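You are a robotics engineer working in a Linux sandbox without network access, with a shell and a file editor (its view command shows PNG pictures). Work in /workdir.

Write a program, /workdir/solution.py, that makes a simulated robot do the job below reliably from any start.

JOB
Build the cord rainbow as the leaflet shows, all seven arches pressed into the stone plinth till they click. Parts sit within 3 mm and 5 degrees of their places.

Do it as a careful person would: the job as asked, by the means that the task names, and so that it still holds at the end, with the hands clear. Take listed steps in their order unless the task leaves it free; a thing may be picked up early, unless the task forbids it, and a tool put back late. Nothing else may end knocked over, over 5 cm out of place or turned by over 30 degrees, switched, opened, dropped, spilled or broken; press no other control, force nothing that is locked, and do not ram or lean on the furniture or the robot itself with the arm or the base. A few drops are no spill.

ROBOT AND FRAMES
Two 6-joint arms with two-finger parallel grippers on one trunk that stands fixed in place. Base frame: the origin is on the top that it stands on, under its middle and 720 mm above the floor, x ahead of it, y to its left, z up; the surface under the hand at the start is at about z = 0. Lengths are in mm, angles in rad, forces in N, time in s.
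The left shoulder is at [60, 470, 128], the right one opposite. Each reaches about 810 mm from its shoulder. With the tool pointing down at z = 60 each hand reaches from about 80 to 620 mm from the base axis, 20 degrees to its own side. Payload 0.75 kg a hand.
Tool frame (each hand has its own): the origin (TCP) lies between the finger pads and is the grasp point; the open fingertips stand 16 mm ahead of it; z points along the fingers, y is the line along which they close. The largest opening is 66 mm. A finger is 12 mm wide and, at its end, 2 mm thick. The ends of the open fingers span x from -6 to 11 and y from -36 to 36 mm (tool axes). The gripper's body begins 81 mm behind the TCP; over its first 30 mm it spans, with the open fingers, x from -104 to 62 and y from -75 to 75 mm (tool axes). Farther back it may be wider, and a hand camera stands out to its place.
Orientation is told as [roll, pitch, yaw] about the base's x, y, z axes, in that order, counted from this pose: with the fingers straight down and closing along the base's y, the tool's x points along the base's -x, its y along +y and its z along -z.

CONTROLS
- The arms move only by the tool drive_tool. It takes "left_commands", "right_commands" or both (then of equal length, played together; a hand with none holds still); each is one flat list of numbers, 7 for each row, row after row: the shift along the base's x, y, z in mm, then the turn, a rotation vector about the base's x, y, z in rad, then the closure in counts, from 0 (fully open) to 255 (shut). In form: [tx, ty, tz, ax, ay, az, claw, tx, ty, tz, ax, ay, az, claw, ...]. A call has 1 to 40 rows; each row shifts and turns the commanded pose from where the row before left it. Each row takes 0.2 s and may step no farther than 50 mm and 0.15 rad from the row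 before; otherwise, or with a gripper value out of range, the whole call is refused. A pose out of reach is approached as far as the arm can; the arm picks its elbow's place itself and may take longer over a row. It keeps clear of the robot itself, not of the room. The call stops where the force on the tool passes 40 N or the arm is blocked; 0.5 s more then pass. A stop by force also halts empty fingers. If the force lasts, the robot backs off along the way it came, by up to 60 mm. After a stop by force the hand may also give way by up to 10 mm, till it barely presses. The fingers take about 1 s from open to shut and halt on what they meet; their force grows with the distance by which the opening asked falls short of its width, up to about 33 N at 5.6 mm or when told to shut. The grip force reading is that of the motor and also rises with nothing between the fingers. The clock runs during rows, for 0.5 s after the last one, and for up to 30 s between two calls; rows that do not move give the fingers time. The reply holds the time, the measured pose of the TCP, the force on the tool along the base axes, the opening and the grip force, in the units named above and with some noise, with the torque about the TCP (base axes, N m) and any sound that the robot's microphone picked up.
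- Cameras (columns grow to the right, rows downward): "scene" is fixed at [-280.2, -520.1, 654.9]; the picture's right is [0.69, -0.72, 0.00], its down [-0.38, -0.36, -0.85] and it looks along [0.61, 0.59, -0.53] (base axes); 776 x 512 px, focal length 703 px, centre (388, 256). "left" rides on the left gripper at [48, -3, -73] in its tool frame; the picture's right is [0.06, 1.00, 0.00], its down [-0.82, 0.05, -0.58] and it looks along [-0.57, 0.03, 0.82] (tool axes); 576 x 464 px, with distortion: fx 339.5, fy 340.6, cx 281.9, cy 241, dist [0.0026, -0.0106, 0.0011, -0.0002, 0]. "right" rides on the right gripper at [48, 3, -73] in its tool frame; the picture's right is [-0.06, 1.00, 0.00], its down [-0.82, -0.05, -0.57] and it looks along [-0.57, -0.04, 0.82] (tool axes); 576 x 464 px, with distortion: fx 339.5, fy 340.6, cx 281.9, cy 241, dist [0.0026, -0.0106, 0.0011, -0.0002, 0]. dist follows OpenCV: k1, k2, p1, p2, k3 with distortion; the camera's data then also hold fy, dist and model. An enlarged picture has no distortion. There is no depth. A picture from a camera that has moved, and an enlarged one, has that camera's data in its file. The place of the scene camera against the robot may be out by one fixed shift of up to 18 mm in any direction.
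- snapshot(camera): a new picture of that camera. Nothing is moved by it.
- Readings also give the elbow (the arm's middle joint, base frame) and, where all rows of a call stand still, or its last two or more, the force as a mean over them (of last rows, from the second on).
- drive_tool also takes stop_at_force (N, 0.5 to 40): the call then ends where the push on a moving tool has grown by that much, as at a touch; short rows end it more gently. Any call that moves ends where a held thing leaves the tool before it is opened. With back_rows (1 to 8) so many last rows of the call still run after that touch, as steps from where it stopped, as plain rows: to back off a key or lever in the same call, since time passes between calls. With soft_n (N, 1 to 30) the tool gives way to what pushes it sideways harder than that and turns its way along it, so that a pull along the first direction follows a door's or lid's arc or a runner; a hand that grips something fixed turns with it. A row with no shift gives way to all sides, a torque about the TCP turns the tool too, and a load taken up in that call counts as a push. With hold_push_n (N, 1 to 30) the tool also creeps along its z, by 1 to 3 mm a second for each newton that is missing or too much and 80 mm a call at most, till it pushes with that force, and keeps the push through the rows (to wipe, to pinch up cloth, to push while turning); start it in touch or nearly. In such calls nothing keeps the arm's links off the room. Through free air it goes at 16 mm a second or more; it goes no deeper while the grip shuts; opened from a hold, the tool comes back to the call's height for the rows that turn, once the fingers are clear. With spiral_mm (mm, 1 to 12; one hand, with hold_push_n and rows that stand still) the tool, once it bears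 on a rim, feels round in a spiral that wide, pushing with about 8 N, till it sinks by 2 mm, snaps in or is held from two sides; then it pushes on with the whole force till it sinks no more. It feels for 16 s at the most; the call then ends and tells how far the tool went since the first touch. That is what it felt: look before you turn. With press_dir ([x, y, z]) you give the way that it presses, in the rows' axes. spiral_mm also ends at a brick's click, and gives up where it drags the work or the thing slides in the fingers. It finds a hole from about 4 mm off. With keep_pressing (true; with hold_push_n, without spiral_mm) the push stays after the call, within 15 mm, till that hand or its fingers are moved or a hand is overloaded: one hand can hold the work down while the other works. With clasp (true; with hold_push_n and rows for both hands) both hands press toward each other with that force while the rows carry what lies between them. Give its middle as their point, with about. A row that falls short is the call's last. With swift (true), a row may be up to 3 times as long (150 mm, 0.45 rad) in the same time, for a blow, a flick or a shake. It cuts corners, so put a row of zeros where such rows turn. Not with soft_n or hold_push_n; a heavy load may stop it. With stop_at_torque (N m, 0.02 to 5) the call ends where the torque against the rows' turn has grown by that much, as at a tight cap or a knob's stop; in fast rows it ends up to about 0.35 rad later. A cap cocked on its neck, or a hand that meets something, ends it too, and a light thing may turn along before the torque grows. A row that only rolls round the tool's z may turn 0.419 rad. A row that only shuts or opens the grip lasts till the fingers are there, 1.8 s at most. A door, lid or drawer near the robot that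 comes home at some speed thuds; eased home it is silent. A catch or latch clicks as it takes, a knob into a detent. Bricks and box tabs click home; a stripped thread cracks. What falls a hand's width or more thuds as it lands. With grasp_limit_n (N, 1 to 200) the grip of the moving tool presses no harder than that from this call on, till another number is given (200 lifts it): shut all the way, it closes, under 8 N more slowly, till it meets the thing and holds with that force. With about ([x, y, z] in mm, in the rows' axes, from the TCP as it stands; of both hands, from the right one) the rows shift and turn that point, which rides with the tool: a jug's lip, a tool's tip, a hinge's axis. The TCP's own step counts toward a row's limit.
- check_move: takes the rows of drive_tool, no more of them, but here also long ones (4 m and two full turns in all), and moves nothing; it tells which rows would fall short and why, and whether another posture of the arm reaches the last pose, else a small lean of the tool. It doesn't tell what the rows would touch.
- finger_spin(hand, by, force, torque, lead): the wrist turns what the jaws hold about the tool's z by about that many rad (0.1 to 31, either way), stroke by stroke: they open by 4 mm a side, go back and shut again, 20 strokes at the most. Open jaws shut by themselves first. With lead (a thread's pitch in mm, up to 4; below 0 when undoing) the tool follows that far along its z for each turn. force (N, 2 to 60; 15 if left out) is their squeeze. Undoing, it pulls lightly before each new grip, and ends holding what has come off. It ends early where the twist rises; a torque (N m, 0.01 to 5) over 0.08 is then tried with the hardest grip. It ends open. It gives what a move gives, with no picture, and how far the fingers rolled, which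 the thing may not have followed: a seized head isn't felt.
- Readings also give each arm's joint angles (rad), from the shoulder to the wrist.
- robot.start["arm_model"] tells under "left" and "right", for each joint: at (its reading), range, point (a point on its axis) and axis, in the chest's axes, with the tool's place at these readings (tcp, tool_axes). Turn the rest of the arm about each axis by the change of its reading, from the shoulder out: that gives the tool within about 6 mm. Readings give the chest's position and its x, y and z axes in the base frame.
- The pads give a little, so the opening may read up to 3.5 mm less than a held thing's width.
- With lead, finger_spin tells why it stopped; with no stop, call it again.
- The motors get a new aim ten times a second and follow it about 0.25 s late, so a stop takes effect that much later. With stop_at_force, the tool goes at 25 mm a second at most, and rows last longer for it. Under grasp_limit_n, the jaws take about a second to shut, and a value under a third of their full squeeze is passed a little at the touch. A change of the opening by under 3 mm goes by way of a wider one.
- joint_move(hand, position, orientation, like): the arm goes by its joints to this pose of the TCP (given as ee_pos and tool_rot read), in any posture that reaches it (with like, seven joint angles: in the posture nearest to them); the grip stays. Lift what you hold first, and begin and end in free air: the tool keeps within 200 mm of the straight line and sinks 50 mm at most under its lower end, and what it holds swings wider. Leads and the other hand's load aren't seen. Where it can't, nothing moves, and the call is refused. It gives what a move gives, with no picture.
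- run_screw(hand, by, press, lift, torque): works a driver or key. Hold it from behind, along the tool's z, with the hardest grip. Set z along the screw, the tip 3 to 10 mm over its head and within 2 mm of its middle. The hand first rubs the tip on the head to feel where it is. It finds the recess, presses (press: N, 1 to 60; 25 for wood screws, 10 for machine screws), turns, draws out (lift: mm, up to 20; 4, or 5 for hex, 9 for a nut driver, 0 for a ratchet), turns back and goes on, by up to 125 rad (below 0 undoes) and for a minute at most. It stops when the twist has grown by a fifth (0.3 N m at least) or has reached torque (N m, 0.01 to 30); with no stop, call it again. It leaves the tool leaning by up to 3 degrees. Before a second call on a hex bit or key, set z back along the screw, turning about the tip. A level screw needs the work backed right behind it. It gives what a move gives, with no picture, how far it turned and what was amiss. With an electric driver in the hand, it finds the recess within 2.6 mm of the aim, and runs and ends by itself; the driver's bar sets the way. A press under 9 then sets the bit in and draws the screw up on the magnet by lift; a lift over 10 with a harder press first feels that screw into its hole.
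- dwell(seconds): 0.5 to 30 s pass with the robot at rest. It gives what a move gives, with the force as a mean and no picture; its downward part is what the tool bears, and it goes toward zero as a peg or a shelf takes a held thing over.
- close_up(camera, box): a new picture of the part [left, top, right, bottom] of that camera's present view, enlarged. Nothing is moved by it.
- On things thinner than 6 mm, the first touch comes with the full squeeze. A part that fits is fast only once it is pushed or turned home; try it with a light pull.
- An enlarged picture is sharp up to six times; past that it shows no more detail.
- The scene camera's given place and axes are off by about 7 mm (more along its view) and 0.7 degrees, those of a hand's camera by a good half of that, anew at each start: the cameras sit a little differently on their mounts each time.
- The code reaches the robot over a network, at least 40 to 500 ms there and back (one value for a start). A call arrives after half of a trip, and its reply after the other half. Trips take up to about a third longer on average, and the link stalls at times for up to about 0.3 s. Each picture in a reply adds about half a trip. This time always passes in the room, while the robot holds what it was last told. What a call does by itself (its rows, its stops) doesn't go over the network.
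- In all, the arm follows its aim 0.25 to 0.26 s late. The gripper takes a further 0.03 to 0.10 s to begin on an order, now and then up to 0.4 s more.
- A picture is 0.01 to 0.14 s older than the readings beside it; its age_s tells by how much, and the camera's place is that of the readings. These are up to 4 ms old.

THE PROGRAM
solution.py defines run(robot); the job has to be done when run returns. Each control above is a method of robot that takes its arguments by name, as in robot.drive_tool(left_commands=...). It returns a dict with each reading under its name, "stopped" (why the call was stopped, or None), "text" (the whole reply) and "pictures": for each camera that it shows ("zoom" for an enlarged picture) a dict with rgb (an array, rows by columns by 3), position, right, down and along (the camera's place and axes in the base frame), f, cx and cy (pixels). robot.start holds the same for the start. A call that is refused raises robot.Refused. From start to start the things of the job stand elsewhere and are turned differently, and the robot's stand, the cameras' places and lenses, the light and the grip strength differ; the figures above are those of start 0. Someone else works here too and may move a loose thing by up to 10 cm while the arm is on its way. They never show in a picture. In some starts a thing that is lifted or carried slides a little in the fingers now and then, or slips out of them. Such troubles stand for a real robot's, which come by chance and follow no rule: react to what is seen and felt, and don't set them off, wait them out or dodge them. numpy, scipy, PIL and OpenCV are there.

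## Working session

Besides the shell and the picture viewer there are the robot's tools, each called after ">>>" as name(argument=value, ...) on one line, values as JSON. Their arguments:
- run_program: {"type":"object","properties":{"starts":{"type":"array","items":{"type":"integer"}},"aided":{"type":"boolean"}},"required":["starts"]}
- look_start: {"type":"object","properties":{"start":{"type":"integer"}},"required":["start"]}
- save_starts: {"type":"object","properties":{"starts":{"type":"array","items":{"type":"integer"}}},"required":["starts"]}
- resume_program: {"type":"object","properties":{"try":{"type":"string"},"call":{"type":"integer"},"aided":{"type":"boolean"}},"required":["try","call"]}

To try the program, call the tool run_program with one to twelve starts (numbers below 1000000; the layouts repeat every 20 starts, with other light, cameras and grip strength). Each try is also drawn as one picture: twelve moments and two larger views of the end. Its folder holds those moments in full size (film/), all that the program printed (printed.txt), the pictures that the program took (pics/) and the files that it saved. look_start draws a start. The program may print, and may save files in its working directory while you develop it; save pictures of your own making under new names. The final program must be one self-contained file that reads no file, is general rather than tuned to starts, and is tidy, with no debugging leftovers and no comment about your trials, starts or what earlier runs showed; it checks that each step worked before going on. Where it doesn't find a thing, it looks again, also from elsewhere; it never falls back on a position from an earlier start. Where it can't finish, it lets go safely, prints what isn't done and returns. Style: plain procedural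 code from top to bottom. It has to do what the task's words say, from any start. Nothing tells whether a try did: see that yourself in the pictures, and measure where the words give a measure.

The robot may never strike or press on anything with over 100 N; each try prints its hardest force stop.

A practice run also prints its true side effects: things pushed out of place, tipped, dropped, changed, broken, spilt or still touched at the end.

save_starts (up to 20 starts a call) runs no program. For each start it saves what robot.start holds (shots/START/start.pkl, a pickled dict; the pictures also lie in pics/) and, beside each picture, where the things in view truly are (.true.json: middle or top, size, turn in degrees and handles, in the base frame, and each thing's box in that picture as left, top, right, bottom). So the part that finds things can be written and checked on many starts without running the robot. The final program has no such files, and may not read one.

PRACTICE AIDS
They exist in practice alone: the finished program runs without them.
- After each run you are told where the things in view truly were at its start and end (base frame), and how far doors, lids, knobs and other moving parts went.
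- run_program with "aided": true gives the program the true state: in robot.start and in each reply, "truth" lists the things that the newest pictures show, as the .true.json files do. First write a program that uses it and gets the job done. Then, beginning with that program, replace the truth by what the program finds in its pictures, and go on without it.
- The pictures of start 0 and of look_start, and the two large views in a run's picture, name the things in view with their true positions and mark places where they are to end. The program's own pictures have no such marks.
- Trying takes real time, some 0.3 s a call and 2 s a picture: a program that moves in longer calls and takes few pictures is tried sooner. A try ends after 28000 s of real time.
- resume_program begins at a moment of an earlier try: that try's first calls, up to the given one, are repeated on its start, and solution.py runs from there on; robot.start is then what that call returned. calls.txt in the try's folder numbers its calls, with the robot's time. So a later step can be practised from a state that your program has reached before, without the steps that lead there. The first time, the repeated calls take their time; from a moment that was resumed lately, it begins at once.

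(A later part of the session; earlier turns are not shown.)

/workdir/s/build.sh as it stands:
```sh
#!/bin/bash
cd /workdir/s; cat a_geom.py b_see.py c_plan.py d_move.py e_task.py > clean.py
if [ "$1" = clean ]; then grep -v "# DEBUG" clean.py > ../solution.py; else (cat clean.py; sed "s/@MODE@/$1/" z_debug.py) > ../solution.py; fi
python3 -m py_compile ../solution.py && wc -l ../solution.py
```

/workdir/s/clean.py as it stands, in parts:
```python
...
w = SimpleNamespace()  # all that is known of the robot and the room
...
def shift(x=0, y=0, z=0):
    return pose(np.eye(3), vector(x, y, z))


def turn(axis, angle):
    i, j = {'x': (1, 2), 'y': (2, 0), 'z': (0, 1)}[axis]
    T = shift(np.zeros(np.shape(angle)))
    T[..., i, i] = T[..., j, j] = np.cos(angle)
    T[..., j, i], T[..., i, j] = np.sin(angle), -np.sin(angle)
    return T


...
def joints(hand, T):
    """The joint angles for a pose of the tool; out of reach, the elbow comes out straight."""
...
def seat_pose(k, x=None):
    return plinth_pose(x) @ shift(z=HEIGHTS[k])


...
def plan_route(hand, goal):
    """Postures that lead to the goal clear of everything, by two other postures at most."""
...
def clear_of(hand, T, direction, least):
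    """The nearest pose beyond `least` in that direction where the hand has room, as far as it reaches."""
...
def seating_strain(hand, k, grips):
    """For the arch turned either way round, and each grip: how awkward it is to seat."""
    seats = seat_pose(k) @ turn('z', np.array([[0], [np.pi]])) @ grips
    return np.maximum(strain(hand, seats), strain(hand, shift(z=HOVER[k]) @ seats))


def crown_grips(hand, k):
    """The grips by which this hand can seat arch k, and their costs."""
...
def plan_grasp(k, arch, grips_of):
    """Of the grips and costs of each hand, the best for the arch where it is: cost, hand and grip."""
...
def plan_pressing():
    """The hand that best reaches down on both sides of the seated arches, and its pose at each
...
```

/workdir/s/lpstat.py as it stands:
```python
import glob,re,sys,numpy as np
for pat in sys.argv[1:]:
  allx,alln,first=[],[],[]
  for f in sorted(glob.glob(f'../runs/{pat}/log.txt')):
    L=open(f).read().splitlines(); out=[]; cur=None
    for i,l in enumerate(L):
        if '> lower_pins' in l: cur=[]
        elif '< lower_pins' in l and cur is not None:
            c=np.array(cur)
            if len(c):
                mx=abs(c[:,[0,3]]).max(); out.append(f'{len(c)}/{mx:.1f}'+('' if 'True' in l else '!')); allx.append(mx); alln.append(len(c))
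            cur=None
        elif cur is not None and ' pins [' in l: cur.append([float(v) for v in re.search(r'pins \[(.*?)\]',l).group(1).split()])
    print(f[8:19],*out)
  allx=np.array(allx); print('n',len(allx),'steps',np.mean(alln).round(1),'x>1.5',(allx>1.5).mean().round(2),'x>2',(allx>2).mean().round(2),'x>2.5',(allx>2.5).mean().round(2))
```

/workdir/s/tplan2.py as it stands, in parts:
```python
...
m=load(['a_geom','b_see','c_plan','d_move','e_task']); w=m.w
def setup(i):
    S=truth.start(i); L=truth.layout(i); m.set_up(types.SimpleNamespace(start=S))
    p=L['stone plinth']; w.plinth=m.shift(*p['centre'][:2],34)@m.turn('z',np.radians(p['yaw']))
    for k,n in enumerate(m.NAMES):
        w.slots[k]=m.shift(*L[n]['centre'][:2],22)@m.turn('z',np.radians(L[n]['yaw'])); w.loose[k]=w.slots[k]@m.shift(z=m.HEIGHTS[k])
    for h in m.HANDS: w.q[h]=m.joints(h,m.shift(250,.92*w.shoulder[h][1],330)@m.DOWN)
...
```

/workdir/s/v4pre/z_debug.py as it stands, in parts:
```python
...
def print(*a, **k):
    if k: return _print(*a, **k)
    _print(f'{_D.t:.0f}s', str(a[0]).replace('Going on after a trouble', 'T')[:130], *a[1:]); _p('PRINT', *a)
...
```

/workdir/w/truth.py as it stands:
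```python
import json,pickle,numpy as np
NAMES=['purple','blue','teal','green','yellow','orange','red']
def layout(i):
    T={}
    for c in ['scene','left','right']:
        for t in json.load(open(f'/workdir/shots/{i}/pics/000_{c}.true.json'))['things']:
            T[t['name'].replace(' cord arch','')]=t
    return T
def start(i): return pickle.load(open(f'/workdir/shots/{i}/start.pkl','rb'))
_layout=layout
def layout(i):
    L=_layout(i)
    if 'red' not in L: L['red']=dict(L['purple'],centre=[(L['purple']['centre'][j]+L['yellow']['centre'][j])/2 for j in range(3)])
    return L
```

>>> run_program(starts=[54,55,61,62,63,78], aided=true)

```text
start 54: the program ran to its end; ended at 794 s after 376 calls; force stops 0; side effects: none; picture: runs/022_start54/film.png
truly, at the start (base frame, mm): stone plinth middle [232.0, -38.0, 17.0], turned 73.0 degrees; purple cord arch middle [113.0, 193.0, 43.0], turned -9.0 degrees; blue cord arch middle [234.0, -322.0, 50.0], turned 0.0 degrees; teal cord arch middle [106.0, 149.0, 57.0], turned -9.0 degrees; green cord arch middle [234.0, -278.0, 64.0], turned 0.0 degrees; yellow cord arch middle [128.0, 279.0, 71.0], turned -9.0 degrees; orange cord arch middle [234.0, -234.0, 78.0], turned 0.0 degrees; red cord arch middle [120.0, 236.0, 85.0], turned -9.0 degrees; arch rack middle [234.0, -278.0, 11.0], turned -90.0 degrees; small fringe tier middle [260.0, -550.0, 18.0], turned -159.0 degrees; rainbow leaflet middle [462.0, -109.0, 133.0], turned -88.0 degrees; arch rack middle [117.0, 214.0, 11.0], turned -99.0 degrees; tree leaflet middle [479.0, -590.0, 133.0], turned -90.0 degrees
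truly, at the end (base frame, mm): stone plinth middle [232.0, -37.0, 17.0], turned 73.0 degrees; purple cord arch middle [232.0, -37.0, 55.0], turned -107.0 degrees; blue cord arch middle [232.0, -37.0, 62.0], turned 73.0 degrees; teal cord arch middle [232.0, -37.0, 69.0], turned -107.0 degrees; green cord arch middle [232.0, -37.0, 76.0], turned 73.0 degrees; yellow cord arch middle [232.0, -37.0, 83.0], turned -107.0 degrees; orange cord arch middle [232.0, -37.0, 90.0], turned 73.0 degrees; red cord arch middle [232.0, -37.0, 97.0], turned -107.0 degrees; small fringe tier middle [260.0, -550.0, 18.0], turned -159.0 degrees; arch rack middle [234.0, -278.0, 11.0], turned -90.0 degrees; tree leaflet middle [479.0, -590.0, 133.0], turned -90.0 degrees; spacer bead middle [170.0, -615.0, 8.0], turned 90.0 degrees; spacer bead middle [110.0, -580.0, 8.0], turned 90.0 degrees; large fringe tier middle [290.0, -680.0, 22.0], turned 127.0 degrees; arch rack middle [117.0, 214.0, 11.0], turned -99.0 degrees; spacer bead middle [105.0, -660.0, 8.0], turned 90.0 degrees
243s popped 2
575s popped 2
END t=793 calls=376 cpu=34 seated=7 clicks=7

start 55: the program ran to its end; ended at 673 s after 342 calls; force stops 0; side effects: none; picture: runs/022_start55/film.png
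truly, at the start (base frame, mm): stone plinth middle [427.0, 6.0, 17.0], turned 75.0 degrees; purple cord arch middle [268.0, 264.0, 43.0], turned -16.0 degrees; blue cord arch middle [335.0, -315.0, 50.0], turned 1.0 degrees; teal cord arch middle [256.0, 221.0, 57.0], turned -16.0 degrees; green cord arch middle [335.0, -271.0, 64.0], turned 1.0 degrees; yellow cord arch middle [293.0, 348.0, 71.0], turned -16.0 degrees; orange cord arch middle [334.0, -227.0, 78.0], turned 1.0 degrees; red cord arch middle [280.0, 306.0, 85.0], turned -16.0 degrees; arch rack middle [335.0, -271.0, 11.0], turned -89.0 degrees; rainbow leaflet middle [618.0, 1.0, 133.0], turned -91.0 degrees; arch rack middle [274.0, 285.0, 11.0], turned -106.0 degrees; small fringe tier middle [410.0, -500.0, 18.0], turned -159.0 degrees; spacer bead middle [260.0, -530.0, 8.0], turned 90.0 degrees; spacer bead middle [320.0, -565.0, 8.0], turned 90.0 degrees
truly, at the end (base frame, mm): stone plinth middle [428.0, 6.0, 17.0], turned 75.0 degrees; purple cord arch middle [428.0, 6.0, 55.0], turned -105.0 degrees; blue cord arch middle [428.0, 6.0, 62.0], turned 75.0 degrees; teal cord arch middle [428.0, 6.0, 69.0], turned 75.0 degrees; green cord arch middle [428.0, 6.0, 76.0], turned 75.0 degrees; yellow cord arch middle [428.0, 6.0, 83.0], turned 75.0 degrees; orange cord arch middle [428.0, 6.0, 90.0], turned 75.0 degrees; red cord arch middle [428.0, 6.0, 97.0], turned -105.0 degrees; spacer bead middle [260.0, -530.0, 8.0], turned 90.0 degrees; arch rack middle [274.0, 285.0, 11.0], turned -104.0 degrees; spacer bead middle [320.0, -565.0, 8.0], turned 90.0 degrees; small fringe tier middle [410.0, -500.0, 18.0], turned -159.0 degrees; arch rack middle [334.0, -271.0, 11.0], turned -89.0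 degrees; spacer bead middle [255.0, -610.0, 8.0], turned 90.0 degrees; spacer bead middle [320.0, -650.0, 8.0], turned 90.0 degrees; large fringe tier middle [440.0, -630.0, 22.0], turned 127.0 degrees
288s T: the left hand does not reach there.
536s popped 3
END t=673 calls=342 cpu=32 seated=7 clicks=7

start 61: the program ran to its end; ended at 731 s after 383 calls; force stops 0; side effects: none; picture: runs/022_start61/film.png
truly, at the start (base frame, mm): stone plinth middle [225.0, 35.0, 17.0], turned 9.0 degrees; purple cord arch middle [269.0, 312.0, 43.0], turned 23.0 degrees; blue cord arch middle [317.0, -254.0, 50.0], turned 16.0 degrees; teal cord arch middle [286.0, 271.0, 57.0], turned 23.0 degrees; green cord arch middle [305.0, -212.0, 64.0], turned 16.0 degrees; yellow cord arch middle [234.0, 393.0, 71.0], turned 23.0 degrees; orange cord arch middle [292.0, -169.0, 78.0], turned 16.0 degrees; red cord arch middle [251.0, 352.0, 85.0], turned 23.0 degrees; small fringe tier middle [360.0, -450.0, 18.0], turned -159.0 degrees; arch rack middle [305.0, -212.0, 11.0], turned -74.0 degrees; spacer bead middle [270.0, -515.0, 8.0], turned 90.0 degrees; arch rack middle [260.0, 332.0, 11.0], turned -67.0 degrees; tree leaflet middle [579.0, -490.0, 133.0], turned -90.0 degrees; large fringe tier middle [390.0, -580.0, 22.0], turned 127.0 degrees; spacer bead middle [270.0, -600.0, 8.0], turned 90.0 degrees
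truly, at the end (base frame, mm): stone plinth middle [226.0, 35.0, 17.0], turned 9.0 degrees; purple cord arch middle [226.0, 35.0, 55.0], turned 9.0 degrees; blue cord arch middle [226.0, 35.0, 62.0], turned 9.0 degrees; teal cord arch middle [226.0, 35.0, 69.0], turned 9.0 degrees; green cord arch middle [226.0, 35.0, 76.0], turned 9.0 degrees; yellow cord arch middle [226.0, 35.0, 83.0], turned 9.0 degrees; orange cord arch middle [226.0, 35.0, 90.0], turned 9.0 degrees; red cord arch middle [226.0, 35.0, 97.0], turned 9.0 degrees; spacer bead middle [210.0, -480.0, 8.0], turned 90.0 degrees; spacer bead middle [270.0, -515.0, 8.0], turned 90.0 degrees; arch rack middle [260.0, 331.0, 11.0], turned -67.0 degrees; small fringe tier middle [360.0, -450.0, 18.0], turned -159.0 degrees; spacer bead middle [205.0, -560.0, 8.0], turned 90.0 degrees; spacer bead middle [270.0, -600.0, 8.0], turned 90.0 degrees; large fringe tier middle [390.0, -580.0, 22.0], turned 127.0 degrees; arch rack middle [305.0, -212.0, 11.0], turned -74.0 degrees
415s popped 2
612s popped 2
END t=731 calls=383 cpu=33 seated=7 clicks=7

start 62: the program ran to its end; ended at 661 s after 337 calls; force stops 0; side effects: none; picture: runs/022_start62/film.png
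truly, at the start (base frame, mm): stone plinth middle [226.0, 29.0, 17.0], turned -36.0 degrees; purple cord arch middle [268.0, 269.0, 43.0], turned 23.0 degrees; blue cord arch middle [304.0, -325.0, 50.0], turned -29.0 degrees; teal cord arch middle [285.0, 229.0, 57.0], turned 23.0 degrees; green cord arch middle [326.0, -286.0, 64.0], turned -29.0 degrees; yellow cord arch middle [233.0, 350.0, 71.0], turned 23.0 degrees; orange cord arch middle [347.0, -248.0, 78.0], turned -29.0 degrees; red cord arch middle [250.0, 310.0, 85.0], turned 23.0 degrees; small fringe tier middle [410.0, -500.0, 18.0], turned -159.0 degrees; arch rack middle [326.0, -286.0, 11.0], turned -119.0 degrees; spacer bead middle [320.0, -565.0, 8.0], turned 90.0 degrees; arch rack middle [259.0, 290.0, 11.0], turned -67.0 degrees; spacer bead middle [320.0, -650.0, 8.0], turned 90.0 degrees; large fringe tier middle [440.0, -630.0, 22.0], turned 127.0 degrees; tree leaflet middle [629.0, -540.0, 133.0], turned -90.0 degrees
truly, at the end (base frame, mm): stone plinth middle [227.0, 29.0, 17.0], turned -36.0 degrees; purple cord arch middle [227.0, 29.0, 55.0], turned -37.0 degrees; blue cord arch middle [227.0, 29.0, 62.0], turned 144.0 degrees; teal cord arch middle [227.0, 29.0, 69.0], turned -36.0 degrees; green cord arch middle [227.0, 29.0, 76.0], turned -37.0 degrees; yellow cord arch middle [227.0, 29.0, 83.0], turned -36.0 degrees; orange cord arch middle [227.0, 29.0, 90.0], turned 143.0 degrees; red cord arch middle [227.0, 29.0, 97.0], turned -37.0 degrees; spacer bead middle [260.0, -530.0, 8.0], turned 90.0 degrees; arch rack middle [259.0, 290.0, 11.0], turned -67.0 degrees; spacer bead middle [320.0, -565.0, 8.0], turned 90.0 degrees; arch rack middle [326.0, -287.0, 11.0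], turned -119.0 degrees; small fringe tier middle [410.0, -500.0, 18.0], turned -159.0 degrees; spacer bead middle [255.0, -610.0, 8.0], turned 90.0 degrees; spacer bead middle [320.0, -650.0, 8.0], turned 90.0 degrees; large fringe tier middle [440.0, -630.0, 22.0], turned 127.0 degrees
351s popped 2
583s T: no free way for the right hand.
END t=661 calls=337 cpu=31 seated=7 clicks=7

start 63: the program ran to its end; ended at 663 s after 346 calls; force stops 0; side effects: none; picture: runs/022_start63/film.png
truly, at the start (base frame, mm): stone plinth middle [233.0, 10.0, 17.0], turned 105.0 degrees; purple cord arch middle [286.0, 262.0, 43.0], turned -23.0 degrees; blue cord arch middle [235.0, -280.0, 50.0], turned 14.0 degrees; teal cord arch middle [268.0, 222.0, 57.0], turned -23.0 degrees; green cord arch middle [224.0, -238.0, 64.0], turned 14.0 degrees; yellow cord arch middle [320.0, 343.0, 71.0], turned -23.0 degrees; orange cord arch middle [213.0, -195.0, 78.0], turned 14.0 degrees; red cord arch middle [303.0, 302.0, 85.0], turned -23.0 degrees; arch rack middle [294.0, 282.0, 11.0], turned -113.0 degrees; small fringe tier middle [360.0, -500.0, 18.0], turned -159.0 degrees; spacer bead middle [270.0, -565.0, 8.0], turned 90.0 degrees; tree leaflet middle [579.0, -540.0, 133.0], turned -90.0 degrees; spacer bead middle [210.0, -530.0, 8.0], turned 90.0 degrees; large fringe tier middle [390.0, -630.0, 22.0], turned 127.0 degrees; spacer bead middle [270.0, -650.0, 8.0], turned 90.0 degrees; spacer bead middle [205.0, -610.0, 8.0], turned 90.0 degrees
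truly, at the end (base frame, mm): stone plinth middle [234.0, 10.0, 17.0], turned 105.0 degrees; purple cord arch middle [234.0, 10.0, 55.0], turned -75.0 degrees; blue cord arch middle [234.0, 10.0, 62.0], turned 104.0 degrees; teal cord arch middle [234.0, 10.0, 69.0], turned -76.0 degrees; green cord arch middle [234.0, 10.0, 76.0], turned 104.0 degrees; yellow cord arch middle [234.0, 10.0, 83.0], turned -75.0 degrees; orange cord arch middle [234.0, 10.0, 90.0], turned 105.0 degrees; red cord arch middle [234.0, 10.0, 97.0], turned -75.0 degrees; spacer bead middle [210.0, -530.0, 8.0], turned 90.0 degrees; small fringe tier middle [360.0, -500.0, 18.0], turned -159.0 degrees; spacer bead middle [270.0, -565.0, 8.0], turned 90.0 degrees; arch rack middle [294.0, 282.0, 11.0], turned -113.0 degrees; spacer bead middle [205.0, -610.0, 8.0], turned 90.0 degrees; arch rack middle [224.0, -238.0, 11.0], turned -76.0 degrees; spacer bead middle [270.0, -650.0, 8.0], turned 90.0 degrees; large fringe tier middle [390.0, -630.0, 22.0], turned 127.0 degrees
438s popped 0
537s popped 1
END t=662 calls=346 cpu=32 seated=7 clicks=7

start 78: the program ran to its end; ended at 614 s after 318 calls; force stops 0; side effects: none; picture: runs/022_start78/film.png
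truly, at the start (base frame, mm): stone plinth middle [295.0, -11.0, 17.0], turned -113.0 degrees; purple cord arch middle [303.0, 204.0, 43.0], turned -4.0 degrees; blue cord arch middle [336.0, -284.0, 50.0], turned 10.0 degrees; teal cord arch middle [299.0, 160.0, 57.0], turned -4.0 degrees; green cord arch middle [329.0, -241.0, 64.0], turned 10.0 degrees; yellow cord arch middle [309.0, 292.0, 71.0], turned -4.0 degrees; orange cord arch middle [321.0, -197.0, 78.0], turned 10.0 degrees; red cord arch middle [306.0, 248.0, 85.0], turned -4.0 degrees; arch rack middle [304.0, 226.0, 11.0], turned -94.0 degrees; arch rack middle [329.0, -241.0, 11.0], turned -80.0 degrees; spacer bead middle [260.0, -530.0, 8.0], turned 90.0 degrees; small fringe tier middle [410.0, -500.0, 18.0], turned -159.0 degrees; spacer bead middle [320.0, -565.0, 8.0], turned 90.0 degrees; spacer bead middle [255.0, -610.0, 8.0], turned 90.0 degrees
truly, at the end (base frame, mm): stone plinth middle [295.0, -11.0, 17.0], turned -113.0 degrees; purple cord arch middle [295.0, -11.0, 55.0], turned -113.0 degrees; blue cord arch middle [295.0, -11.0, 62.0], turned 68.0 degrees; teal cord arch middle [295.0, -11.0, 69.0], turned -112.0 degrees; green cord arch middle [295.0, -11.0, 76.0], turned 68.0 degrees; yellow cord arch middle [295.0, -11.0, 83.0], turned 67.0 degrees; orange cord arch middle [295.0, -11.0, 90.0], turned 68.0 degrees; red cord arch middle [295.0, -11.0, 97.0], turned -113.0 degrees; spacer bead middle [260.0, -530.0, 8.0], turned 90.0 degrees; spacer bead middle [320.0, -565.0, 8.0], turned 90.0 degrees; small fringe tier middle [410.0, -500.0, 18.0], turned -159.0 degrees; spacer bead middle [255.0, -610.0, 8.0], turned 90.0 degrees; arch rack middle [329.0, -241.0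, 11.0], turned -80.0 degrees; arch rack middle [304.0, 226.0, 11.0], turned -94.0 degrees; spacer bead middle [320.0, -650.0, 8.0], turned 90.0 degrees; large fringe tier middle [440.0, -630.0, 22.0], turned 127.0 degrees
283s popped 2
533s T: no free way for the right hand.
END t=614 calls=318 cpu=33 seated=7 clicks=7
```

```bash
cd /workdir/runs; for s in 55 62 78; do echo == $s; grep -n -B9 -A3 "PRINT Going" 022_start$s/log.txt | cut -c1-190; done; for s in 54 55 61 62 63 78; do echo == $s; grep -E "FORCED POP|TEXT|PRINT|TRUTH CHANGE|> let_go" 022_start$s/log.txt | awk '{printf "%s ", $0} END {print ""}' | sed -e 's/TEXT heard: //g' -e 's/  */ /g' -e 's/[0-9]*\.[0-9] #//g'; done; cd ../s; python3 lpstat.py '022*'
```

```text
== 55
219- 273.3 #131 straight l 35.0 err [-1.2 -1.6  1.8] 0.4deg  F [3.4, -5.1, -5.3] w 37.9
220- 273.3 #131 > height_over_seat right 2
221- 273.3 #132 track r  ok plinth:116/122/126 arch:32/32/32 legs 0/0,0/0 sur4 dtips [-0.2  0.   0.3 -0.2 -0.1  0. ]
222- 273.3 #132 < height_over_seat 0.2522524961391355
223- 273.3 #132 > press_home
224- 273.3 #132 FORCED POP 2
225- 278.3 #133 go r [ 250.9 -432.4  329.2] err [ 0.9  0.1 -0.8] 0.3deg w 65.1
226- 279.8 #134 open l 22.0 -> 21.9 0.0 shifted [ 0.3 -0.1 -0.9]
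227- 288.2 #135 go l [383.7  75.4 118.8] err [ -1.8   4.4 -13.3] 3.0deg w 21.9
228: 288.2 #135 PRINT Going on after a trouble: the left hand does not reach there.
229- 288.2 #135 > pick 3
230- 288.2 #135 > plan_grasp 3
231- 288.2 #135 < plan_grasp 30.1 right at [-1.7  0.   8.9] z [ 50.    0.  -86.6]
== 62
480- 571.9 #293 > back_off right
481- 574.0 #294 straight r 35.0 err [-1.5 -1.2 -4.9] 0.4deg  F [-7.4, -17.5, -8.6] w 37.7
482- 574.0 #294 > height_over_seat left 5
483- 574.0 #295 track l  ok plinth:57/57/57 arch:59/59/59 legs 0/0,3/3 sur2 dtips [-0.  -0.9  0.2 -0.  -0.9  0.1]
484- 574.0 #295 < height_over_seat 0.1964078081578009
485- 574.0 #295 > press_home
486- 574.0 #295 FORCED POP 5
487- 581.4 #296 go l [249.4 432.4 328.7] err [-0.6  0.  -1.3] 0.2deg w 65.3
488- 582.9 #297 open r 22.0 -> 21.7 0.1 shifted [ 0.1 -0.1  0.3]
489: 582.9 #297 PRINT Going on after a trouble: no free way for the right hand.
490- 582.9 #297 > pick 6
491- 582.9 #297 > plan_grasp 6
492- 582.9 #297 < plan_grasp 3.6 left at [3.  0.7 8.5] z [  0.   -8.7 -99.6]
== 78
461- 525.2 #275 > back_off right
462- 527.1 #276 straight r 35.0 err [0.8 1.  1.6] 0.4deg  F [0.1, 1.2, -8.1] w 37.9
463- 527.1 #276 > height_over_seat left 5
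464- 527.1 #277 track l  ok plinth:66/68/69 arch:61/61/61 legs 0/0,0/0 sur0 dtips [ 0.2  0.   0.2  0.2 -0.2  0.3]
465- 527.1 #277 < height_over_seat 0.34677293736893944
466- 527.1 #277 > press_home
467- 527.1 #277 FORCED POP 5
468- 531.6 #278 go l [250.1 433.3 330.1] err [0.1 0.8 0.1] 0.3deg w 65.2
469- 533.1 #279 open r 22.0 -> 21.9 0.0 shifted [-0.  -0.1 -0.3]
470: 533.1 #279 PRINT Going on after a trouble: no free way for the right hand.
471- 533.1 #279 > pick 6
472- 533.1 #279 > plan_grasp 6
473- 533.1 #279 < plan_grasp 13.9 left at [-0.2  0.7  9. ] z [-30.8  -8.7 -94.7]
== 54
 54 snap 54 > let_go left 93 snap 93 > let_go right 96 FORCED POP 1 111 pop, pop 111 TRUTH CHANGE purple cord arch [ 232. -38. 55. -107. 0.] -> [ 232. -37. 59. -106. 0.] 112 TRUTH CHANGE purple cord arch [ 232. -37. 59. -106. 0.] -> [ 232. -38. 57. -106. 0.] 113 PRINT popped 2 142 snap 142 > let_go left 164 pop, snap 164 TRUTH CHANGE blue cord arch [232. -38. 64. 73. 0.] -> [232. -38. 62. 73. 0.] 169 snap 169 TRUTH CHANGE purple cord arch [ 232. -38. 57. -106. 0.] -> [ 232. -38. 55. -107. 0.] 186 snap 222 snap 222 > let_go right 255 snap 255 > let_go left 258 FORCED POP 4 264 pop 266 pop, pop 266 TRUTH CHANGE blue cord arch [232. -38. 62. 73. 0.] -> [232. -37. 68. 73. 0.] 266 TRUTH CHANGE teal cord arch [ 232. -38. 69. -107. 0.] -> [ 232. -37. 73. -107. 0.] 266 TRUTH CHANGE green cord arch [232. -38. 76. 73. 0.] -> [232. -37. 78. 73. 0.] 267 TRUTH CHANGE blue cord arch [232. -37. 68. 73. 0.] -> [232. -38. 64. 73. 0.] 267 TRUTH CHANGE teal cord arch [ 232. -37. 73. -107. 0.] -> [ 232. -37. 70. -107. 0.] 268 PRINT popped 2 303 snap 303 > let_go right 312 pop 313 snap 322 snap 322 TRUTH CHANGE green cord arch [232. -37. 78. 73. 0.] -> [232. -37. 76. 73. 0.] 328 pop 329 snap 333 snap 337 pop 338 snap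 340 snap 340 TRUTH CHANGE blue cord arch [232. -38. 64. 73. 0.] -> [232. -37. 62. 73. 0.] 371 snap 371 > let_go left 
== 55
 61 snap 61 > let_go left 95 snap 95 > let_go right 129 snap 129 > let_go left 132 FORCED POP 2 135 PRINT Going on after a trouble: the left hand does not reach there. 167 snap 167 > let_go right 220 snap 220 > let_go left 256 snap 256 > let_go right 259 FORCED POP 5 267 pop, pop 267 TRUTH CHANGE green cord arch [427. 6. 76. 75. 0.] -> [427. 6. 80. 75. 0.] 267 TRUTH CHANGE yellow cord arch [427. 6. 83. 75. 0.] -> [427. 6. 85. 75. 0.] 268 pop 268 TRUTH CHANGE green cord arch [427. 6. 80. 75. 0.] -> [428. 6. 77. 75. 0.] 269 PRINT popped 3 281 TRUTH CHANGE arch rack168.0 [ 274. 285. 11. -106. 0.] -> [ 274. 285. 11. -104. 0.] 303 snap, snap 303 > let_go left 336 snap 336 TRUTH CHANGE yellow cord arch [427. 6. 85. 75. 0.] -> [428. 6. 83. 75. 0.] 338 snap 
== 61
 60 snap 60 > let_go left 91 snap 91 > let_go right 129 snap 129 > let_go left 159 snap 159 > let_go right 195 snap 195 > let_go left 198 FORCED POP 4 207 pop 208 TRUTH CHANGE blue cord arch [225. 35. 62. 8. 0.] -> [226. 35. 64. 9. 0.] 209 pop, pop 209 TRUTH CHANGE blue cord arch [226. 35. 64. 9. 0.] -> [226. 35. 66. 8. 0.] 209 TRUTH CHANGE teal cord arch [225. 35. 69. 9. 0.] -> [225. 35. 71. 9. 0.] 210 TRUTH CHANGE blue cord arch [226. 35. 66. 8. 0.] -> [225. 35. 64. 9. 0.] 211 PRINT popped 2 263 snap, pop 266 pop 278 snap 278 > let_go right 287 pop 288 snap 290 snap 295 snap 300 snap 300 TRUTH CHANGE teal cord arch [225. 35. 71. 9. 0.] -> [226. 36. 69. 9. 0.] 304 snap 304 TRUTH CHANGE blue cord arch [225. 35. 64. 9. 0.] -> [226. 36. 62. 9. 0.] 307 FORCED POP 5 316 TRUTH CHANGE purple cord arch [225. 35. 55. 9. 0.] -> [226. 37. 56. 9. 1.] 316 TRUTH CHANGE green cord arch [225. 35. 76. 9. 0.] ->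 [225. 38. 77. 9. 2.] 316 TRUTH CHANGE yellow cord arch [226. 35. 83. 9. 0.] -> [225. 38. 84. 9. 1.] 318 pop, pop 318 TRUTH CHANGE green cord arch [225. 38. 77. 9. 2.] -> [226. 37. 79. 9. 1.] 318 TRUTH CHANGE yellow cord arch [225. 38. 84. 9. 1.] -> [226. 36. 85. 9. 0.] 319 TRUTH CHANGE green cord arch [226. 37. 79. 9. 1.] -> [226. 36. 77. 9. 0.] 320 PRINT popped 2 353 snap 353 > let_go left 362 pop 363 snap 372 snap 372 TRUTH CHANGE yellow cord arch [226. 36. 85. 9. 0.] -> [226. 36. 83. 9. 0.] 376 pop 376 TRUTH CHANGE yellow cord arch [226. 36. 83. 9. 0.] -> [226. 35. 85. 9. 0.] 377 snap 377 TRUTH CHANGE yellow cord arch [226. 35. 85. 9. 0.] -> [226. 35. 83. 9. 0.] 378 TRUTH CHANGE purple cord arch [226. 37. 56. 9. 1.] -> [226. 35. 55. 9. 0.] 379 snap 
== 62
 62 snap 62 > let_go left 92 snap 92 > let_go right 124 snap 124 > let_go left 153 snap 153 > let_go right 156 FORCED POP 3 171 pop, pop 171 TRUTH CHANGE blue cord arch [226. 29. 62. 143. 0.] -> [227. 29. 66. 143. 0.] 171 TRUTH CHANGE teal cord arch [226. 29. 69. -36. 0.] -> [226. 29. 71. -36. 0.] 172 TRUTH CHANGE blue cord arch [227. 29. 66. 143. 0.] -> [227. 29. 64. 143. 0.] 173 PRINT popped 2 199 snap 199 > let_go left 215 pop 216 snap 227 snap 227 TRUTH CHANGE teal cord arch [226. 29. 71. -36. 0.] -> [227. 29. 69. -37. 0.] 234 pop 235 snap 235 TRUTH CHANGE blue cord arch [227. 29. 64. 143. 0.] -> [227. 29. 62. 144. 0.] 239 pop 242 snap 261 snap 292 snap 292 > let_go right 295 FORCED POP 5 297 PRINT Going on after a trouble: no free way for the right hand. 332 snap 332 > let_go left 
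== 63
 47 TRUTH CHANGE purple cord arch [286. 262. 43. -23. 0.] -> [286. 263. 43. -25. 1.] 69 snap 69 > let_go left 102 snap 102 > let_go right 141 snap 141 > let_go left 173 snap 173 > let_go right 211 snap 211 > let_go left 214 FORCED POP 4 229 PRINT popped 0 258 snap 258 > let_go right 261 FORCED POP 5 272 pop 274 pop 274 TRUTH CHANGE yellow cord arch [233. 11. 83. -75. 0.] -> [233. 10. 85. -75. 0.] 276 PRINT popped 1 311 snap 311 > let_go left 325 pop 326 snap 328 snap 342 snap 342 TRUTH CHANGE yellow cord arch [233. 10. 85. -75. 0.] -> [234. 10. 83. -75. 0.] 
== 78
 55 snap 55 > let_go left 88 snap 88 > let_go right 124 snap 124 > let_go left 127 FORCED POP 2 137 pop 138 snap 139 pop, pop 139 TRUTH CHANGE purple cord arch [ 295. -11. 55. -113. 0.] -> [ 295. -12. 59. -113. 1.] 139 TRUTH CHANGE blue cord arch [295. -11. 62. 67. 0.] -> [295. -11. 64. 68. 0.] 140 pop 140 TRUTH CHANGE purple cord arch [ 295. -12. 59. -113. 1.] -> [ 295. -11. 57. -113. 0.] 141 PRINT popped 2 174 snap 174 > let_go right 186 pop 187 snap 189 snap 195 snap 195 TRUTH CHANGE blue cord arch [295. -11. 64. 68. 0.] -> [295. -11. 62. 68. 0.] 198 pop 198 TRUTH CHANGE blue cord arch [295. -11. 62. 68. 0.] -> [295. -11. 64. 68. 1.] 199 snap 199 TRUTH CHANGE blue cord arch [295. -11. 64. 68. 1.] -> [295. -11. 62. 68. 0.] 201 snap 201 TRUTH CHANGE purple cord arch [ 295. -11. 57. -113. 0.] -> [ 295. -11. 55. -113. 0.] 231 snap 231 > let_go left 274 snap 274 > let_go right 277 FORCED POP 5 279 PRINT Going on after a trouble: no free way for the right hand. 313 snap 313 > let_go left 
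022_start54 4/0.9 11/2.4 4/1.1 6/2.6 6/1.1 8/1.5 3/0.5
022_start55 2/0.6 7/1.6 6/0.8 7/2.3 10/1.3! 9/1.2 8/1.5 9/2.7
022_start61 2/0.4 4/0.8 11/1.7 2/0.4 9/1.7 5/1.5 8/1.6 4/0.1 5/0.6
022_start62 4/1.0 3/0.5 5/0.9 3/0.5 3/0.2 3/0.5 9/1.3
022_start63 7/2.0 4/0.9 8/2.8 4/1.1 8/1.4 3/0.4 8/2.4
022_start78 6/1.4 2/0.6 8/1.5 4/0.8 4/1.4 11/2.4 8/1.3
n 45 steps 5.9 x>1.5 0.27 x>2 0.16 x>2.5 0.07
```

```bash
cd /workdir/s; cat > tpress2.py <<'E'
from tplan2 import *
for i in map(int,sys.argv[1:]):
    setup(i); out=[]
    for k in range(7):
        w.k=w.seated=k
        home={h:m.joints(h,m.shift(250,.92*w.shoulder[h][1],330)@m.DOWN) for h in m.HANDS}
        w.q=dict(home)
        c,h,g=m.plan_grasp(k,w.loose[k],{h:m.crown_grips(h,k) for h in m.HANDS})
        T=(m.seat_pose(k)@m.turn('z',np.pi*m.seating_strain(h,k,g).argmin()))@g
        w.width[h]=38; w.q[h]=m.joints(h,T); w.seated=k+1; w.loose.pop(k)
        w.q[h]=m.joints(h,m.clear_of(h,T,-T[:3,2],35)); s=h[0]; q0=w.q[h]
        try: s+=str(len(m.plan_route(h,home[h])))
        except m.Trouble: s+='X'
        h2,tools=m.plan_pressing()
        if h2!=h: w.q[h]=home[h]
        w.width[h2]=38
        try: s+=h2[0]+str(len(m.plan_route(h2,m.joints(h2,m.shift(z=40)@tools[0]))))
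        except m.Trouble: s+=h2[0]+'X'
        out.append(s)
    print(i,w.plinth[:2,3].round(),' | '.join(out),flush=True)
E
(python3 tpress2.py 0 1 2 3 4 5 6 7 8 9 > p0.txt &  python3 tpress2.py 10 11 12 13 14 15 16 17 18 19 > p1.txt; wait); cat p0.txt p1.txt
```

```text
0 [223.  -3.] l1r1 | r1r1 | l1r1 | r1r1 | l1r1 | r1r2 | l1r1
1 [226.  35.] l1r1 | r1r2 | l1l1 | r1l1 | l1l1 | r1l1 | l1l1
2 [226.  29.] l1l2 | r1l1 | l1l1 | r1l1 | l1l1 | r1l1 | l1l1
3 [233.  10.] l1l2 | r1l1 | l1l1 | r1l1 | l1l1 | r1l1 | l1l1
4 [324.  58.] l2l2 | r2l2 | l2l1 | r1l2 | l1l1 | l1l2 | l1l1
5 [199.  -7.] l1l2 | r1l1 | l1l1 | r1l1 | l1l2 | r1l1 | l1l1
6 [190.  89.] l1l2 | r1l1 | l1l1 | r1l1 | l1l1 | r1l1 | l1l1
7 [218.  67.] l1l2 | r1l1 | l1l1 | r1l1 | l1l1 | r1l1 | l1l1
8 [264. 157.] l1l2 | r1l1 | l1l1 | r1l1 | l1l1 | l1l2 | l1l1
9 [269. 106.] l1l2 | r1l1 | l1l1 | r1l1 | l1l1 | l1l2 | l1l1
10 [328. 199.] l1l2 | l1l2 | l1l1 | l1l2 | l1l1 | l1l2 | l1l1
11 [216. 251.] l1l2 | l1l2 | l1l1 | l1l2 | l1l1 | l1l2 | l1l1
12 [206. 191.] l1l2 | l1l2 | l1l1 | l1l2 | l1l1 | l1l1 | l1l1
13 [255.  83.] l1l2 | r1l1 | l1l1 | r1l1 | l1l1 | l1l2 | l1l1
14 [232. -38.] l1r1 | r1r1 | l1r1 | r1r1 | l1r1 | r1r1 | l1r1
15 [427.   6.] l1r1 | r1r2 | l1r1 | r1r2 | l1r1 | r1r2 | l1r1
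16 [342. 219.] l1l2 | l1l2 | l1l1 | l1l2 | l1l1 | l1l1 | l1l1
17 [241. -68.] l1r1 | r1r1 | l1r1 | r1r1 | l1r1 | r1r1 | l1r1
18 [295. -11.] l1r1 | r1r1 | l1r1 | r1r2 | l1r1 | r1r2 | l1r1
19 [247.  77.] l1l2 | r1l1 | l1l1 | r1l1 | l1l1 | r1l1 | l1l1
```

```bash
cd /workdir/s; ./build.sh late
```

```text
1760 ../solution.py
```

>>> run_program(starts=[64,66,67,68,70,77], aided=true)

```text
start 64: the program ran to its end; ended at 574 s after 289 calls; force stops 0; side effects: none; picture: runs/023_start64/film.png
truly, at the start (base frame, mm): stone plinth middle [324.0, 58.0, 17.0], turned -169.0 degrees; purple cord arch middle [341.0, 227.0, 43.0], turned 5.0 degrees; blue cord arch middle [310.0, -165.0, 50.0], turned 3.0 degrees; teal cord arch middle [345.0, 183.0, 57.0], turned 5.0 degrees; green cord arch middle [308.0, -121.0, 64.0], turned 3.0 degrees; yellow cord arch middle [334.0, 315.0, 71.0], turned 5.0 degrees; orange cord arch middle [306.0, -77.0, 78.0], turned 3.0 degrees; red cord arch middle [337.0, 271.0, 85.0], turned 5.0 degrees; arch rack middle [308.0, -121.0, 11.0], turned -87.0 degrees; arch rack middle [339.0, 249.0, 11.0], turned -85.0 degrees; rainbow leaflet middle [585.0, 57.0, 133.0], turned -91.0 degrees; small fringe tier middle [410.0, -450.0, 18.0], turned -159.0 degrees; spacer bead middle [260.0, -480.0, 8.0], turned 90.0 degrees
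truly, at the end (base frame, mm): stone plinth middle [324.0, 58.0, 17.0], turned -169.0 degrees; purple cord arch middle [324.0, 58.0, 55.0], turned 11.0 degrees; blue cord arch middle [324.0, 58.0, 62.0], turned 12.0 degrees; teal cord arch middle [324.0, 58.0, 69.0], turned 11.0 degrees; green cord arch middle [324.0, 58.0, 76.0], turned 11.0 degrees; yellow cord arch middle [324.0, 58.0, 83.0], turned 11.0 degrees; orange cord arch middle [324.0, 58.0, 90.0], turned 11.0 degrees; red cord arch middle [324.0, 58.0, 97.0], turned 11.0 degrees; spacer bead middle [260.0, -480.0, 8.0], turned 90.0 degrees; spacer bead middle [320.0, -515.0, 8.0], turned 90.0 degrees; spacer bead middle [255.0, -560.0, 8.0], turned 90.0 degrees; small fringe tier middle [410.0, -450.0, 18.0], turned -159.0 degrees; spacer bead middle [320.0, -600.0, 8.0], turned 90.0 degrees; arch rack middle [339.0, 249.0, 11.0], turned -85.0 degrees; large fringe tier middle [440.0, -580.0, 22.0], turned 127.0 degrees; tree stand middle [325.0, -750.0, 23.0], turned -90.0 degrees
469s T: the red arch slipped out.
END t=574 calls=289 cpu=32 seated=7 clicks=7

start 66: the program ran to its end; ended at 841 s after 397 calls; force stops 0; side effects: none; picture: runs/023_start66/film.png
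truly, at the start (base frame, mm): stone plinth middle [190.0, 89.0, 17.0], turned 167.0 degrees; purple cord arch middle [325.0, 334.0, 43.0], turned 30.0 degrees; blue cord arch middle [359.0, -186.0, 50.0], turned 4.0 degrees; teal cord arch middle [347.0, 296.0, 57.0], turned 30.0 degrees; green cord arch middle [356.0, -142.0, 64.0], turned 4.0 degrees; yellow cord arch middle [282.0, 411.0, 71.0], turned 30.0 degrees; orange cord arch middle [353.0, -98.0, 78.0], turned 4.0 degrees; red cord arch middle [304.0, 373.0, 85.0], turned 30.0 degrees; arch rack middle [356.0, -142.0, 11.0], turned -86.0 degrees; small fringe tier middle [360.0, -400.0, 18.0], turned -159.0 degrees; rainbow leaflet middle [584.0, 100.0, 133.0], turned -90.0 degrees; tree leaflet middle [579.0, -440.0, 133.0], turned -90.0 degrees; arch rack middle [314.0, 353.0, 11.0], turned -60.0 degrees; large fringe tier middle [390.0, -530.0, 22.0], turned 127.0 degrees
truly, at the end (base frame, mm): stone plinth middle [190.0, 89.0, 17.0], turned 167.0 degrees; purple cord arch middle [190.0, 89.0, 55.0], turned -13.0 degrees; blue cord arch middle [190.0, 89.0, 62.0], turned -13.0 degrees; teal cord arch middle [190.0, 89.0, 69.0], turned -13.0 degrees; green cord arch middle [190.0, 89.0, 76.0], turned 167.0 degrees; yellow cord arch middle [190.0, 89.0, 83.0], turned -13.0 degrees; orange cord arch middle [190.0, 89.0, 90.0], turned -13.0 degrees; red cord arch middle [190.0, 89.0, 97.0], turned -13.0 degrees; spacer bead middle [210.0, -430.0, 8.0], turned 90.0 degrees; spacer bead middle [270.0, -465.0, 8.0], turned 90.0 degrees; spacer bead middle [205.0, -510.0, 8.0], turned 90.0 degrees; arch rack middle [314.0, 354.0, 11.0], turned -60.0 degrees; small fringe tier middle [360.0, -400.0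, 18.0], turned -159.0 degrees; spacer bead middle [270.0, -550.0, 8.0], turned 90.0 degrees; large fringe tier middle [390.0, -530.0, 22.0], turned 127.0 degrees; tree stand middle [275.0, -700.0, 23.0], turned -90.0 degrees
315s T: the green arch slipped out.
592s T: the orange arch slipped out.
END t=841 calls=397 cpu=45 seated=7 clicks=7

start 67: the program ran to its end; ended at 658 s after 329 calls; force stops 0; side effects: none; picture: runs/023_start67/film.png
truly, at the start (base frame, mm): stone plinth middle [218.0, 67.0, 17.0], turned 148.0 degrees; purple cord arch middle [241.0, 261.0, 43.0], turned 1.0 degrees; blue cord arch middle [336.0, -218.0, 50.0], turned 8.0 degrees; teal cord arch middle [242.0, 217.0, 57.0], turned 1.0 degrees; green cord arch middle [330.0, -174.0, 64.0], turned 8.0 degrees; yellow cord arch middle [240.0, 349.0, 71.0], turned 1.0 degrees; orange cord arch middle [324.0, -131.0, 78.0], turned 8.0 degrees; red cord arch middle [241.0, 305.0, 85.0], turned 1.0 degrees; rainbow leaflet middle [571.0, 79.0, 133.0], turned -88.0 degrees; arch rack middle [330.0, -174.0, 11.0], turned -82.0 degrees; arch rack middle [241.0, 283.0, 11.0], turned -89.0 degrees; small fringe tier middle [360.0, -450.0, 18.0], turned -159.0 degrees; spacer bead middle [210.0, -480.0, 8.0], turned 90.0 degrees; spacer bead middle [270.0, -515.0, 8.0], turned 90.0 degrees
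truly, at the end (base frame, mm): stone plinth middle [218.0, 67.0, 17.0], turned 148.0 degrees; purple cord arch middle [218.0, 67.0, 55.0], turned -33.0 degrees; blue cord arch middle [218.0, 67.0, 62.0], turned -32.0 degrees; teal cord arch middle [218.0, 67.0, 69.0], turned -32.0 degrees; green cord arch middle [218.0, 67.0, 76.0], turned -32.0 degrees; yellow cord arch middle [218.0, 67.0, 83.0], turned -32.0 degrees; orange cord arch middle [218.0, 67.0, 90.0], turned 148.0 degrees; red cord arch middle [218.0, 67.0, 97.0], turned -32.0 degrees; spacer bead middle [210.0, -480.0, 8.0], turned 90.0 degrees; small fringe tier middle [360.0, -450.0, 18.0], turned -159.0 degrees; spacer bead middle [270.0, -515.0, 8.0], turned 90.0 degrees; spacer bead middle [205.0, -560.0, 8.0], turned 90.0 degrees; arch rack middle [241.0, 283.0, 11.0], turned -89.0 degrees; spacer bead middle [270.0, -600.0, 8.0], turned 90.0 degrees; large fringe tier middle [390.0, -580.0, 22.0], turned 127.0 degrees; tree leaflet middle [579.0, -490.0, 133.0], turned -90.0 degrees
177s T: the blue arch slipped out.
END t=658 calls=329 cpu=35 seated=7 clicks=7

start 68: the program ran to its end; ended at 857 s after 423 calls; force stops 0; side effects: none; picture: runs/023_start68/film.png
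truly, at the start (base frame, mm): stone plinth middle [264.0, 157.0, 17.0], turned -150.0 degrees; purple cord arch middle [340.0, 400.0, 43.0], turned 13.0 degrees; blue cord arch middle [366.0, -112.0, 50.0], turned 29.0 degrees; teal cord arch middle [349.0, 357.0, 57.0], turned 13.0 degrees; green cord arch middle [345.0, -73.0, 64.0], turned 29.0 degrees; yellow cord arch middle [321.0, 486.0, 71.0], turned 13.0 degrees; orange cord arch middle [323.0, -35.0, 78.0], turned 29.0 degrees; red cord arch middle [330.0, 443.0, 85.0], turned 13.0 degrees; arch rack middle [345.0, -73.0, 11.0], turned -61.0 degrees; small fringe tier middle [410.0, -350.0, 18.0], turned -159.0 degrees; arch rack middle [335.0, 421.0, 11.0], turned -77.0 degrees; rainbow leaflet middle [629.0, 110.0, 133.0], turned -90.0 degrees; tree leaflet middle [629.0, -390.0, 133.0], turned -90.0 degrees; large fringe tier middle [440.0, -480.0, 22.0], turned 127.0 degrees
truly, at the end (base frame, mm): stone plinth middle [264.0, 157.0, 17.0], turned -150.0 degrees; purple cord arch middle [264.0, 157.0, 55.0], turned 30.0 degrees; blue cord arch middle [264.0, 157.0, 62.0], turned 30.0 degrees; teal cord arch middle [264.0, 157.0, 69.0], turned 30.0 degrees; green cord arch middle [264.0, 157.0, 76.0], turned -150.0 degrees; yellow cord arch middle [264.0, 157.0, 83.0], turned 30.0 degrees; orange cord arch middle [264.0, 157.0, 90.0], turned 30.0 degrees; red cord arch middle [264.0, 157.0, 97.0], turned 30.0 degrees; spacer bead middle [255.0, -460.0, 8.0], turned 90.0 degrees; spacer bead middle [260.0, -380.0, 8.0], turned 90.0 degrees; spacer bead middle [320.0, -415.0, 8.0], turned 90.0 degrees; arch rack middle [336.0, 421.0, 11.0], turned -77.0 degrees; spacer bead middle [320.0, -500.0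, 8.0], turned 90.0 degrees; small fringe tier middle [410.0, -350.0, 18.0], turned -159.0 degrees; large fringe tier middle [440.0, -480.0, 22.0], turned 127.0 degrees; tree stand middle [325.0, -650.0, 23.0], turned -90.0 degrees
321s T: the green arch slipped out.
474s T: the green arch has turned in the fingers.
END t=857 calls=423 cpu=47 seated=7 clicks=7

start 70: the program ran to its end; ended at 741 s after 359 calls; force stops 1, the hardest at 42 N; side effects: none; picture: runs/023_start70/film.png
truly, at the start (base frame, mm): stone plinth middle [328.0, 199.0, 17.0], turned 8.0 degrees; purple cord arch middle [368.0, 462.0, 43.0], turned -18.0 degrees; blue cord arch middle [248.0, -102.0, 50.0], turned -12.0 degrees; teal cord arch middle [354.0, 420.0, 57.0], turned -18.0 degrees; green cord arch middle [257.0, -59.0, 64.0], turned -12.0 degrees; yellow cord arch middle [395.0, 546.0, 71.0], turned -18.0 degrees; orange cord arch middle [266.0, -16.0, 78.0], turned -12.0 degrees; red cord arch middle [382.0, 504.0, 85.0], turned -18.0 degrees; arch rack middle [257.0, -59.0, 11.0], turned -102.0 degrees; small fringe tier middle [410.0, -300.0, 18.0], turned -159.0 degrees; spacer bead middle [260.0, -330.0, 8.0], turned 90.0 degrees; arch rack middle [375.0, 483.0, 11.0], turned -108.0 degrees; rainbow leaflet middle [634.0, 200.0, 133.0], turned -90.0 degrees; spacer bead middle [320.0, -365.0, 8.0], turned 90.0 degrees; tree leaflet middle [629.0, -340.0, 133.0], turned -90.0 degrees; large fringe tier middle [440.0, -430.0, 22.0], turned 127.0 degrees
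truly, at the end (base frame, mm): stone plinth middle [328.0, 199.0, 17.0], turned 8.0 degrees; purple cord arch middle [328.0, 199.0, 55.0], turned 7.0 degrees; blue cord arch middle [328.0, 199.0, 62.0], turned -173.0 degrees; teal cord arch middle [328.0, 199.0, 69.0], turned 8.0 degrees; green cord arch middle [328.0, 199.0, 76.0], turned 8.0 degrees; yellow cord arch middle [328.0, 199.0, 83.0], turned 8.0 degrees; orange cord arch middle [328.0, 199.0, 90.0], turned 8.0 degrees; red cord arch middle [328.0, 199.0, 97.0], turned 8.0 degrees; spacer bead middle [255.0, -410.0, 8.0], turned 90.0 degrees; spacer bead middle [320.0, -450.0, 8.0], turned 90.0 degrees; spacer bead middle [320.0, -365.0, 8.0], turned 90.0 degrees; spacer bead middle [260.0, -330.0, 8.0], turned 90.0 degrees; arch rack middle [375.0, 483.0, 11.0], turned -108.0 degrees; tree stand middle [325.0, -600.0, 23.0], turned -90.0 degrees; large fringe tier middle [440.0, -430.0, 22.0], turned 127.0 degrees; small fringe tier middle [410.0, -300.0, 18.0], turned -159.0 degrees
302s T: the green arch slipped out.
352s T: stopped in row 13 (left hand): the force on the tool passed its limit at 42 N (the readings are from after the stop); the comma
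369s T: the left hand is blocked.
END t=741 calls=359 cpu=39 seated=7 clicks=7

start 77: the program ran to its end; ended at 721 s after 331 calls; force stops 0; side effects: none; picture: runs/023_start77/film.png
truly, at the start (base frame, mm): stone plinth middle [241.0, -68.0, 17.0], turned -22.0 degrees; purple cord arch middle [119.0, 179.0, 43.0], turned -27.0 degrees; blue cord arch middle [221.0, -318.0, 50.0], turned 16.0 degrees; teal cord arch middle [99.0, 140.0, 57.0], turned -27.0 degrees; green cord arch middle [208.0, -275.0, 64.0], turned 16.0 degrees; yellow cord arch middle [160.0, 257.0, 71.0], turned -27.0 degrees; orange cord arch middle [196.0, -233.0, 78.0], turned 16.0 degrees; red cord arch middle [139.0, 218.0, 85.0], turned -27.0 degrees; small fringe tier middle [310.0, -500.0, 18.0], turned -159.0 degrees; tree leaflet middle [529.0, -540.0, 133.0], turned -90.0 degrees; large fringe tier middle [340.0, -630.0, 22.0], turned 127.0 degrees; arch rack middle [208.0, -275.0, 11.0], turned -74.0 degrees
truly, at the end (base frame, mm): stone plinth middle [241.0, -68.0, 17.0], turned -22.0 degrees; purple cord arch middle [241.0, -68.0, 55.0], turned 158.0 degrees; blue cord arch middle [241.0, -68.0, 62.0], turned -22.0 degrees; teal cord arch middle [241.0, -68.0, 69.0], turned -22.0 degrees; green cord arch middle [241.0, -68.0, 76.0], turned -22.0 degrees; yellow cord arch middle [241.0, -68.0, 83.0], turned -22.0 degrees; orange cord arch middle [241.0, -68.0, 90.0], turned -22.0 degrees; red cord arch middle [241.0, -68.0, 97.0], turned -22.0 degrees; small fringe tier middle [310.0, -500.0, 18.0], turned -159.0 degrees; spacer bead middle [220.0, -565.0, 8.0], turned 90.0 degrees; arch rack middle [208.0, -275.0, 11.0], turned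 -74.0 degrees; tree leaflet middle [529.0, -540.0, 133.0], turned -90.0 degrees; large fringe tier middle [340.0, -630.0, 22.0], turned 127.0 degrees; spacer bead middle [220.0, -650.0, 8.0], turned 90.0 degrees; arch rack middle [129.0, 198.0, 11.0], turned -118.0 degrees
202s T: the blue arch slipped out.
337s T: the teal arch slipped out.
END t=721 calls=331 cpu=37 seated=7 clicks=7
```

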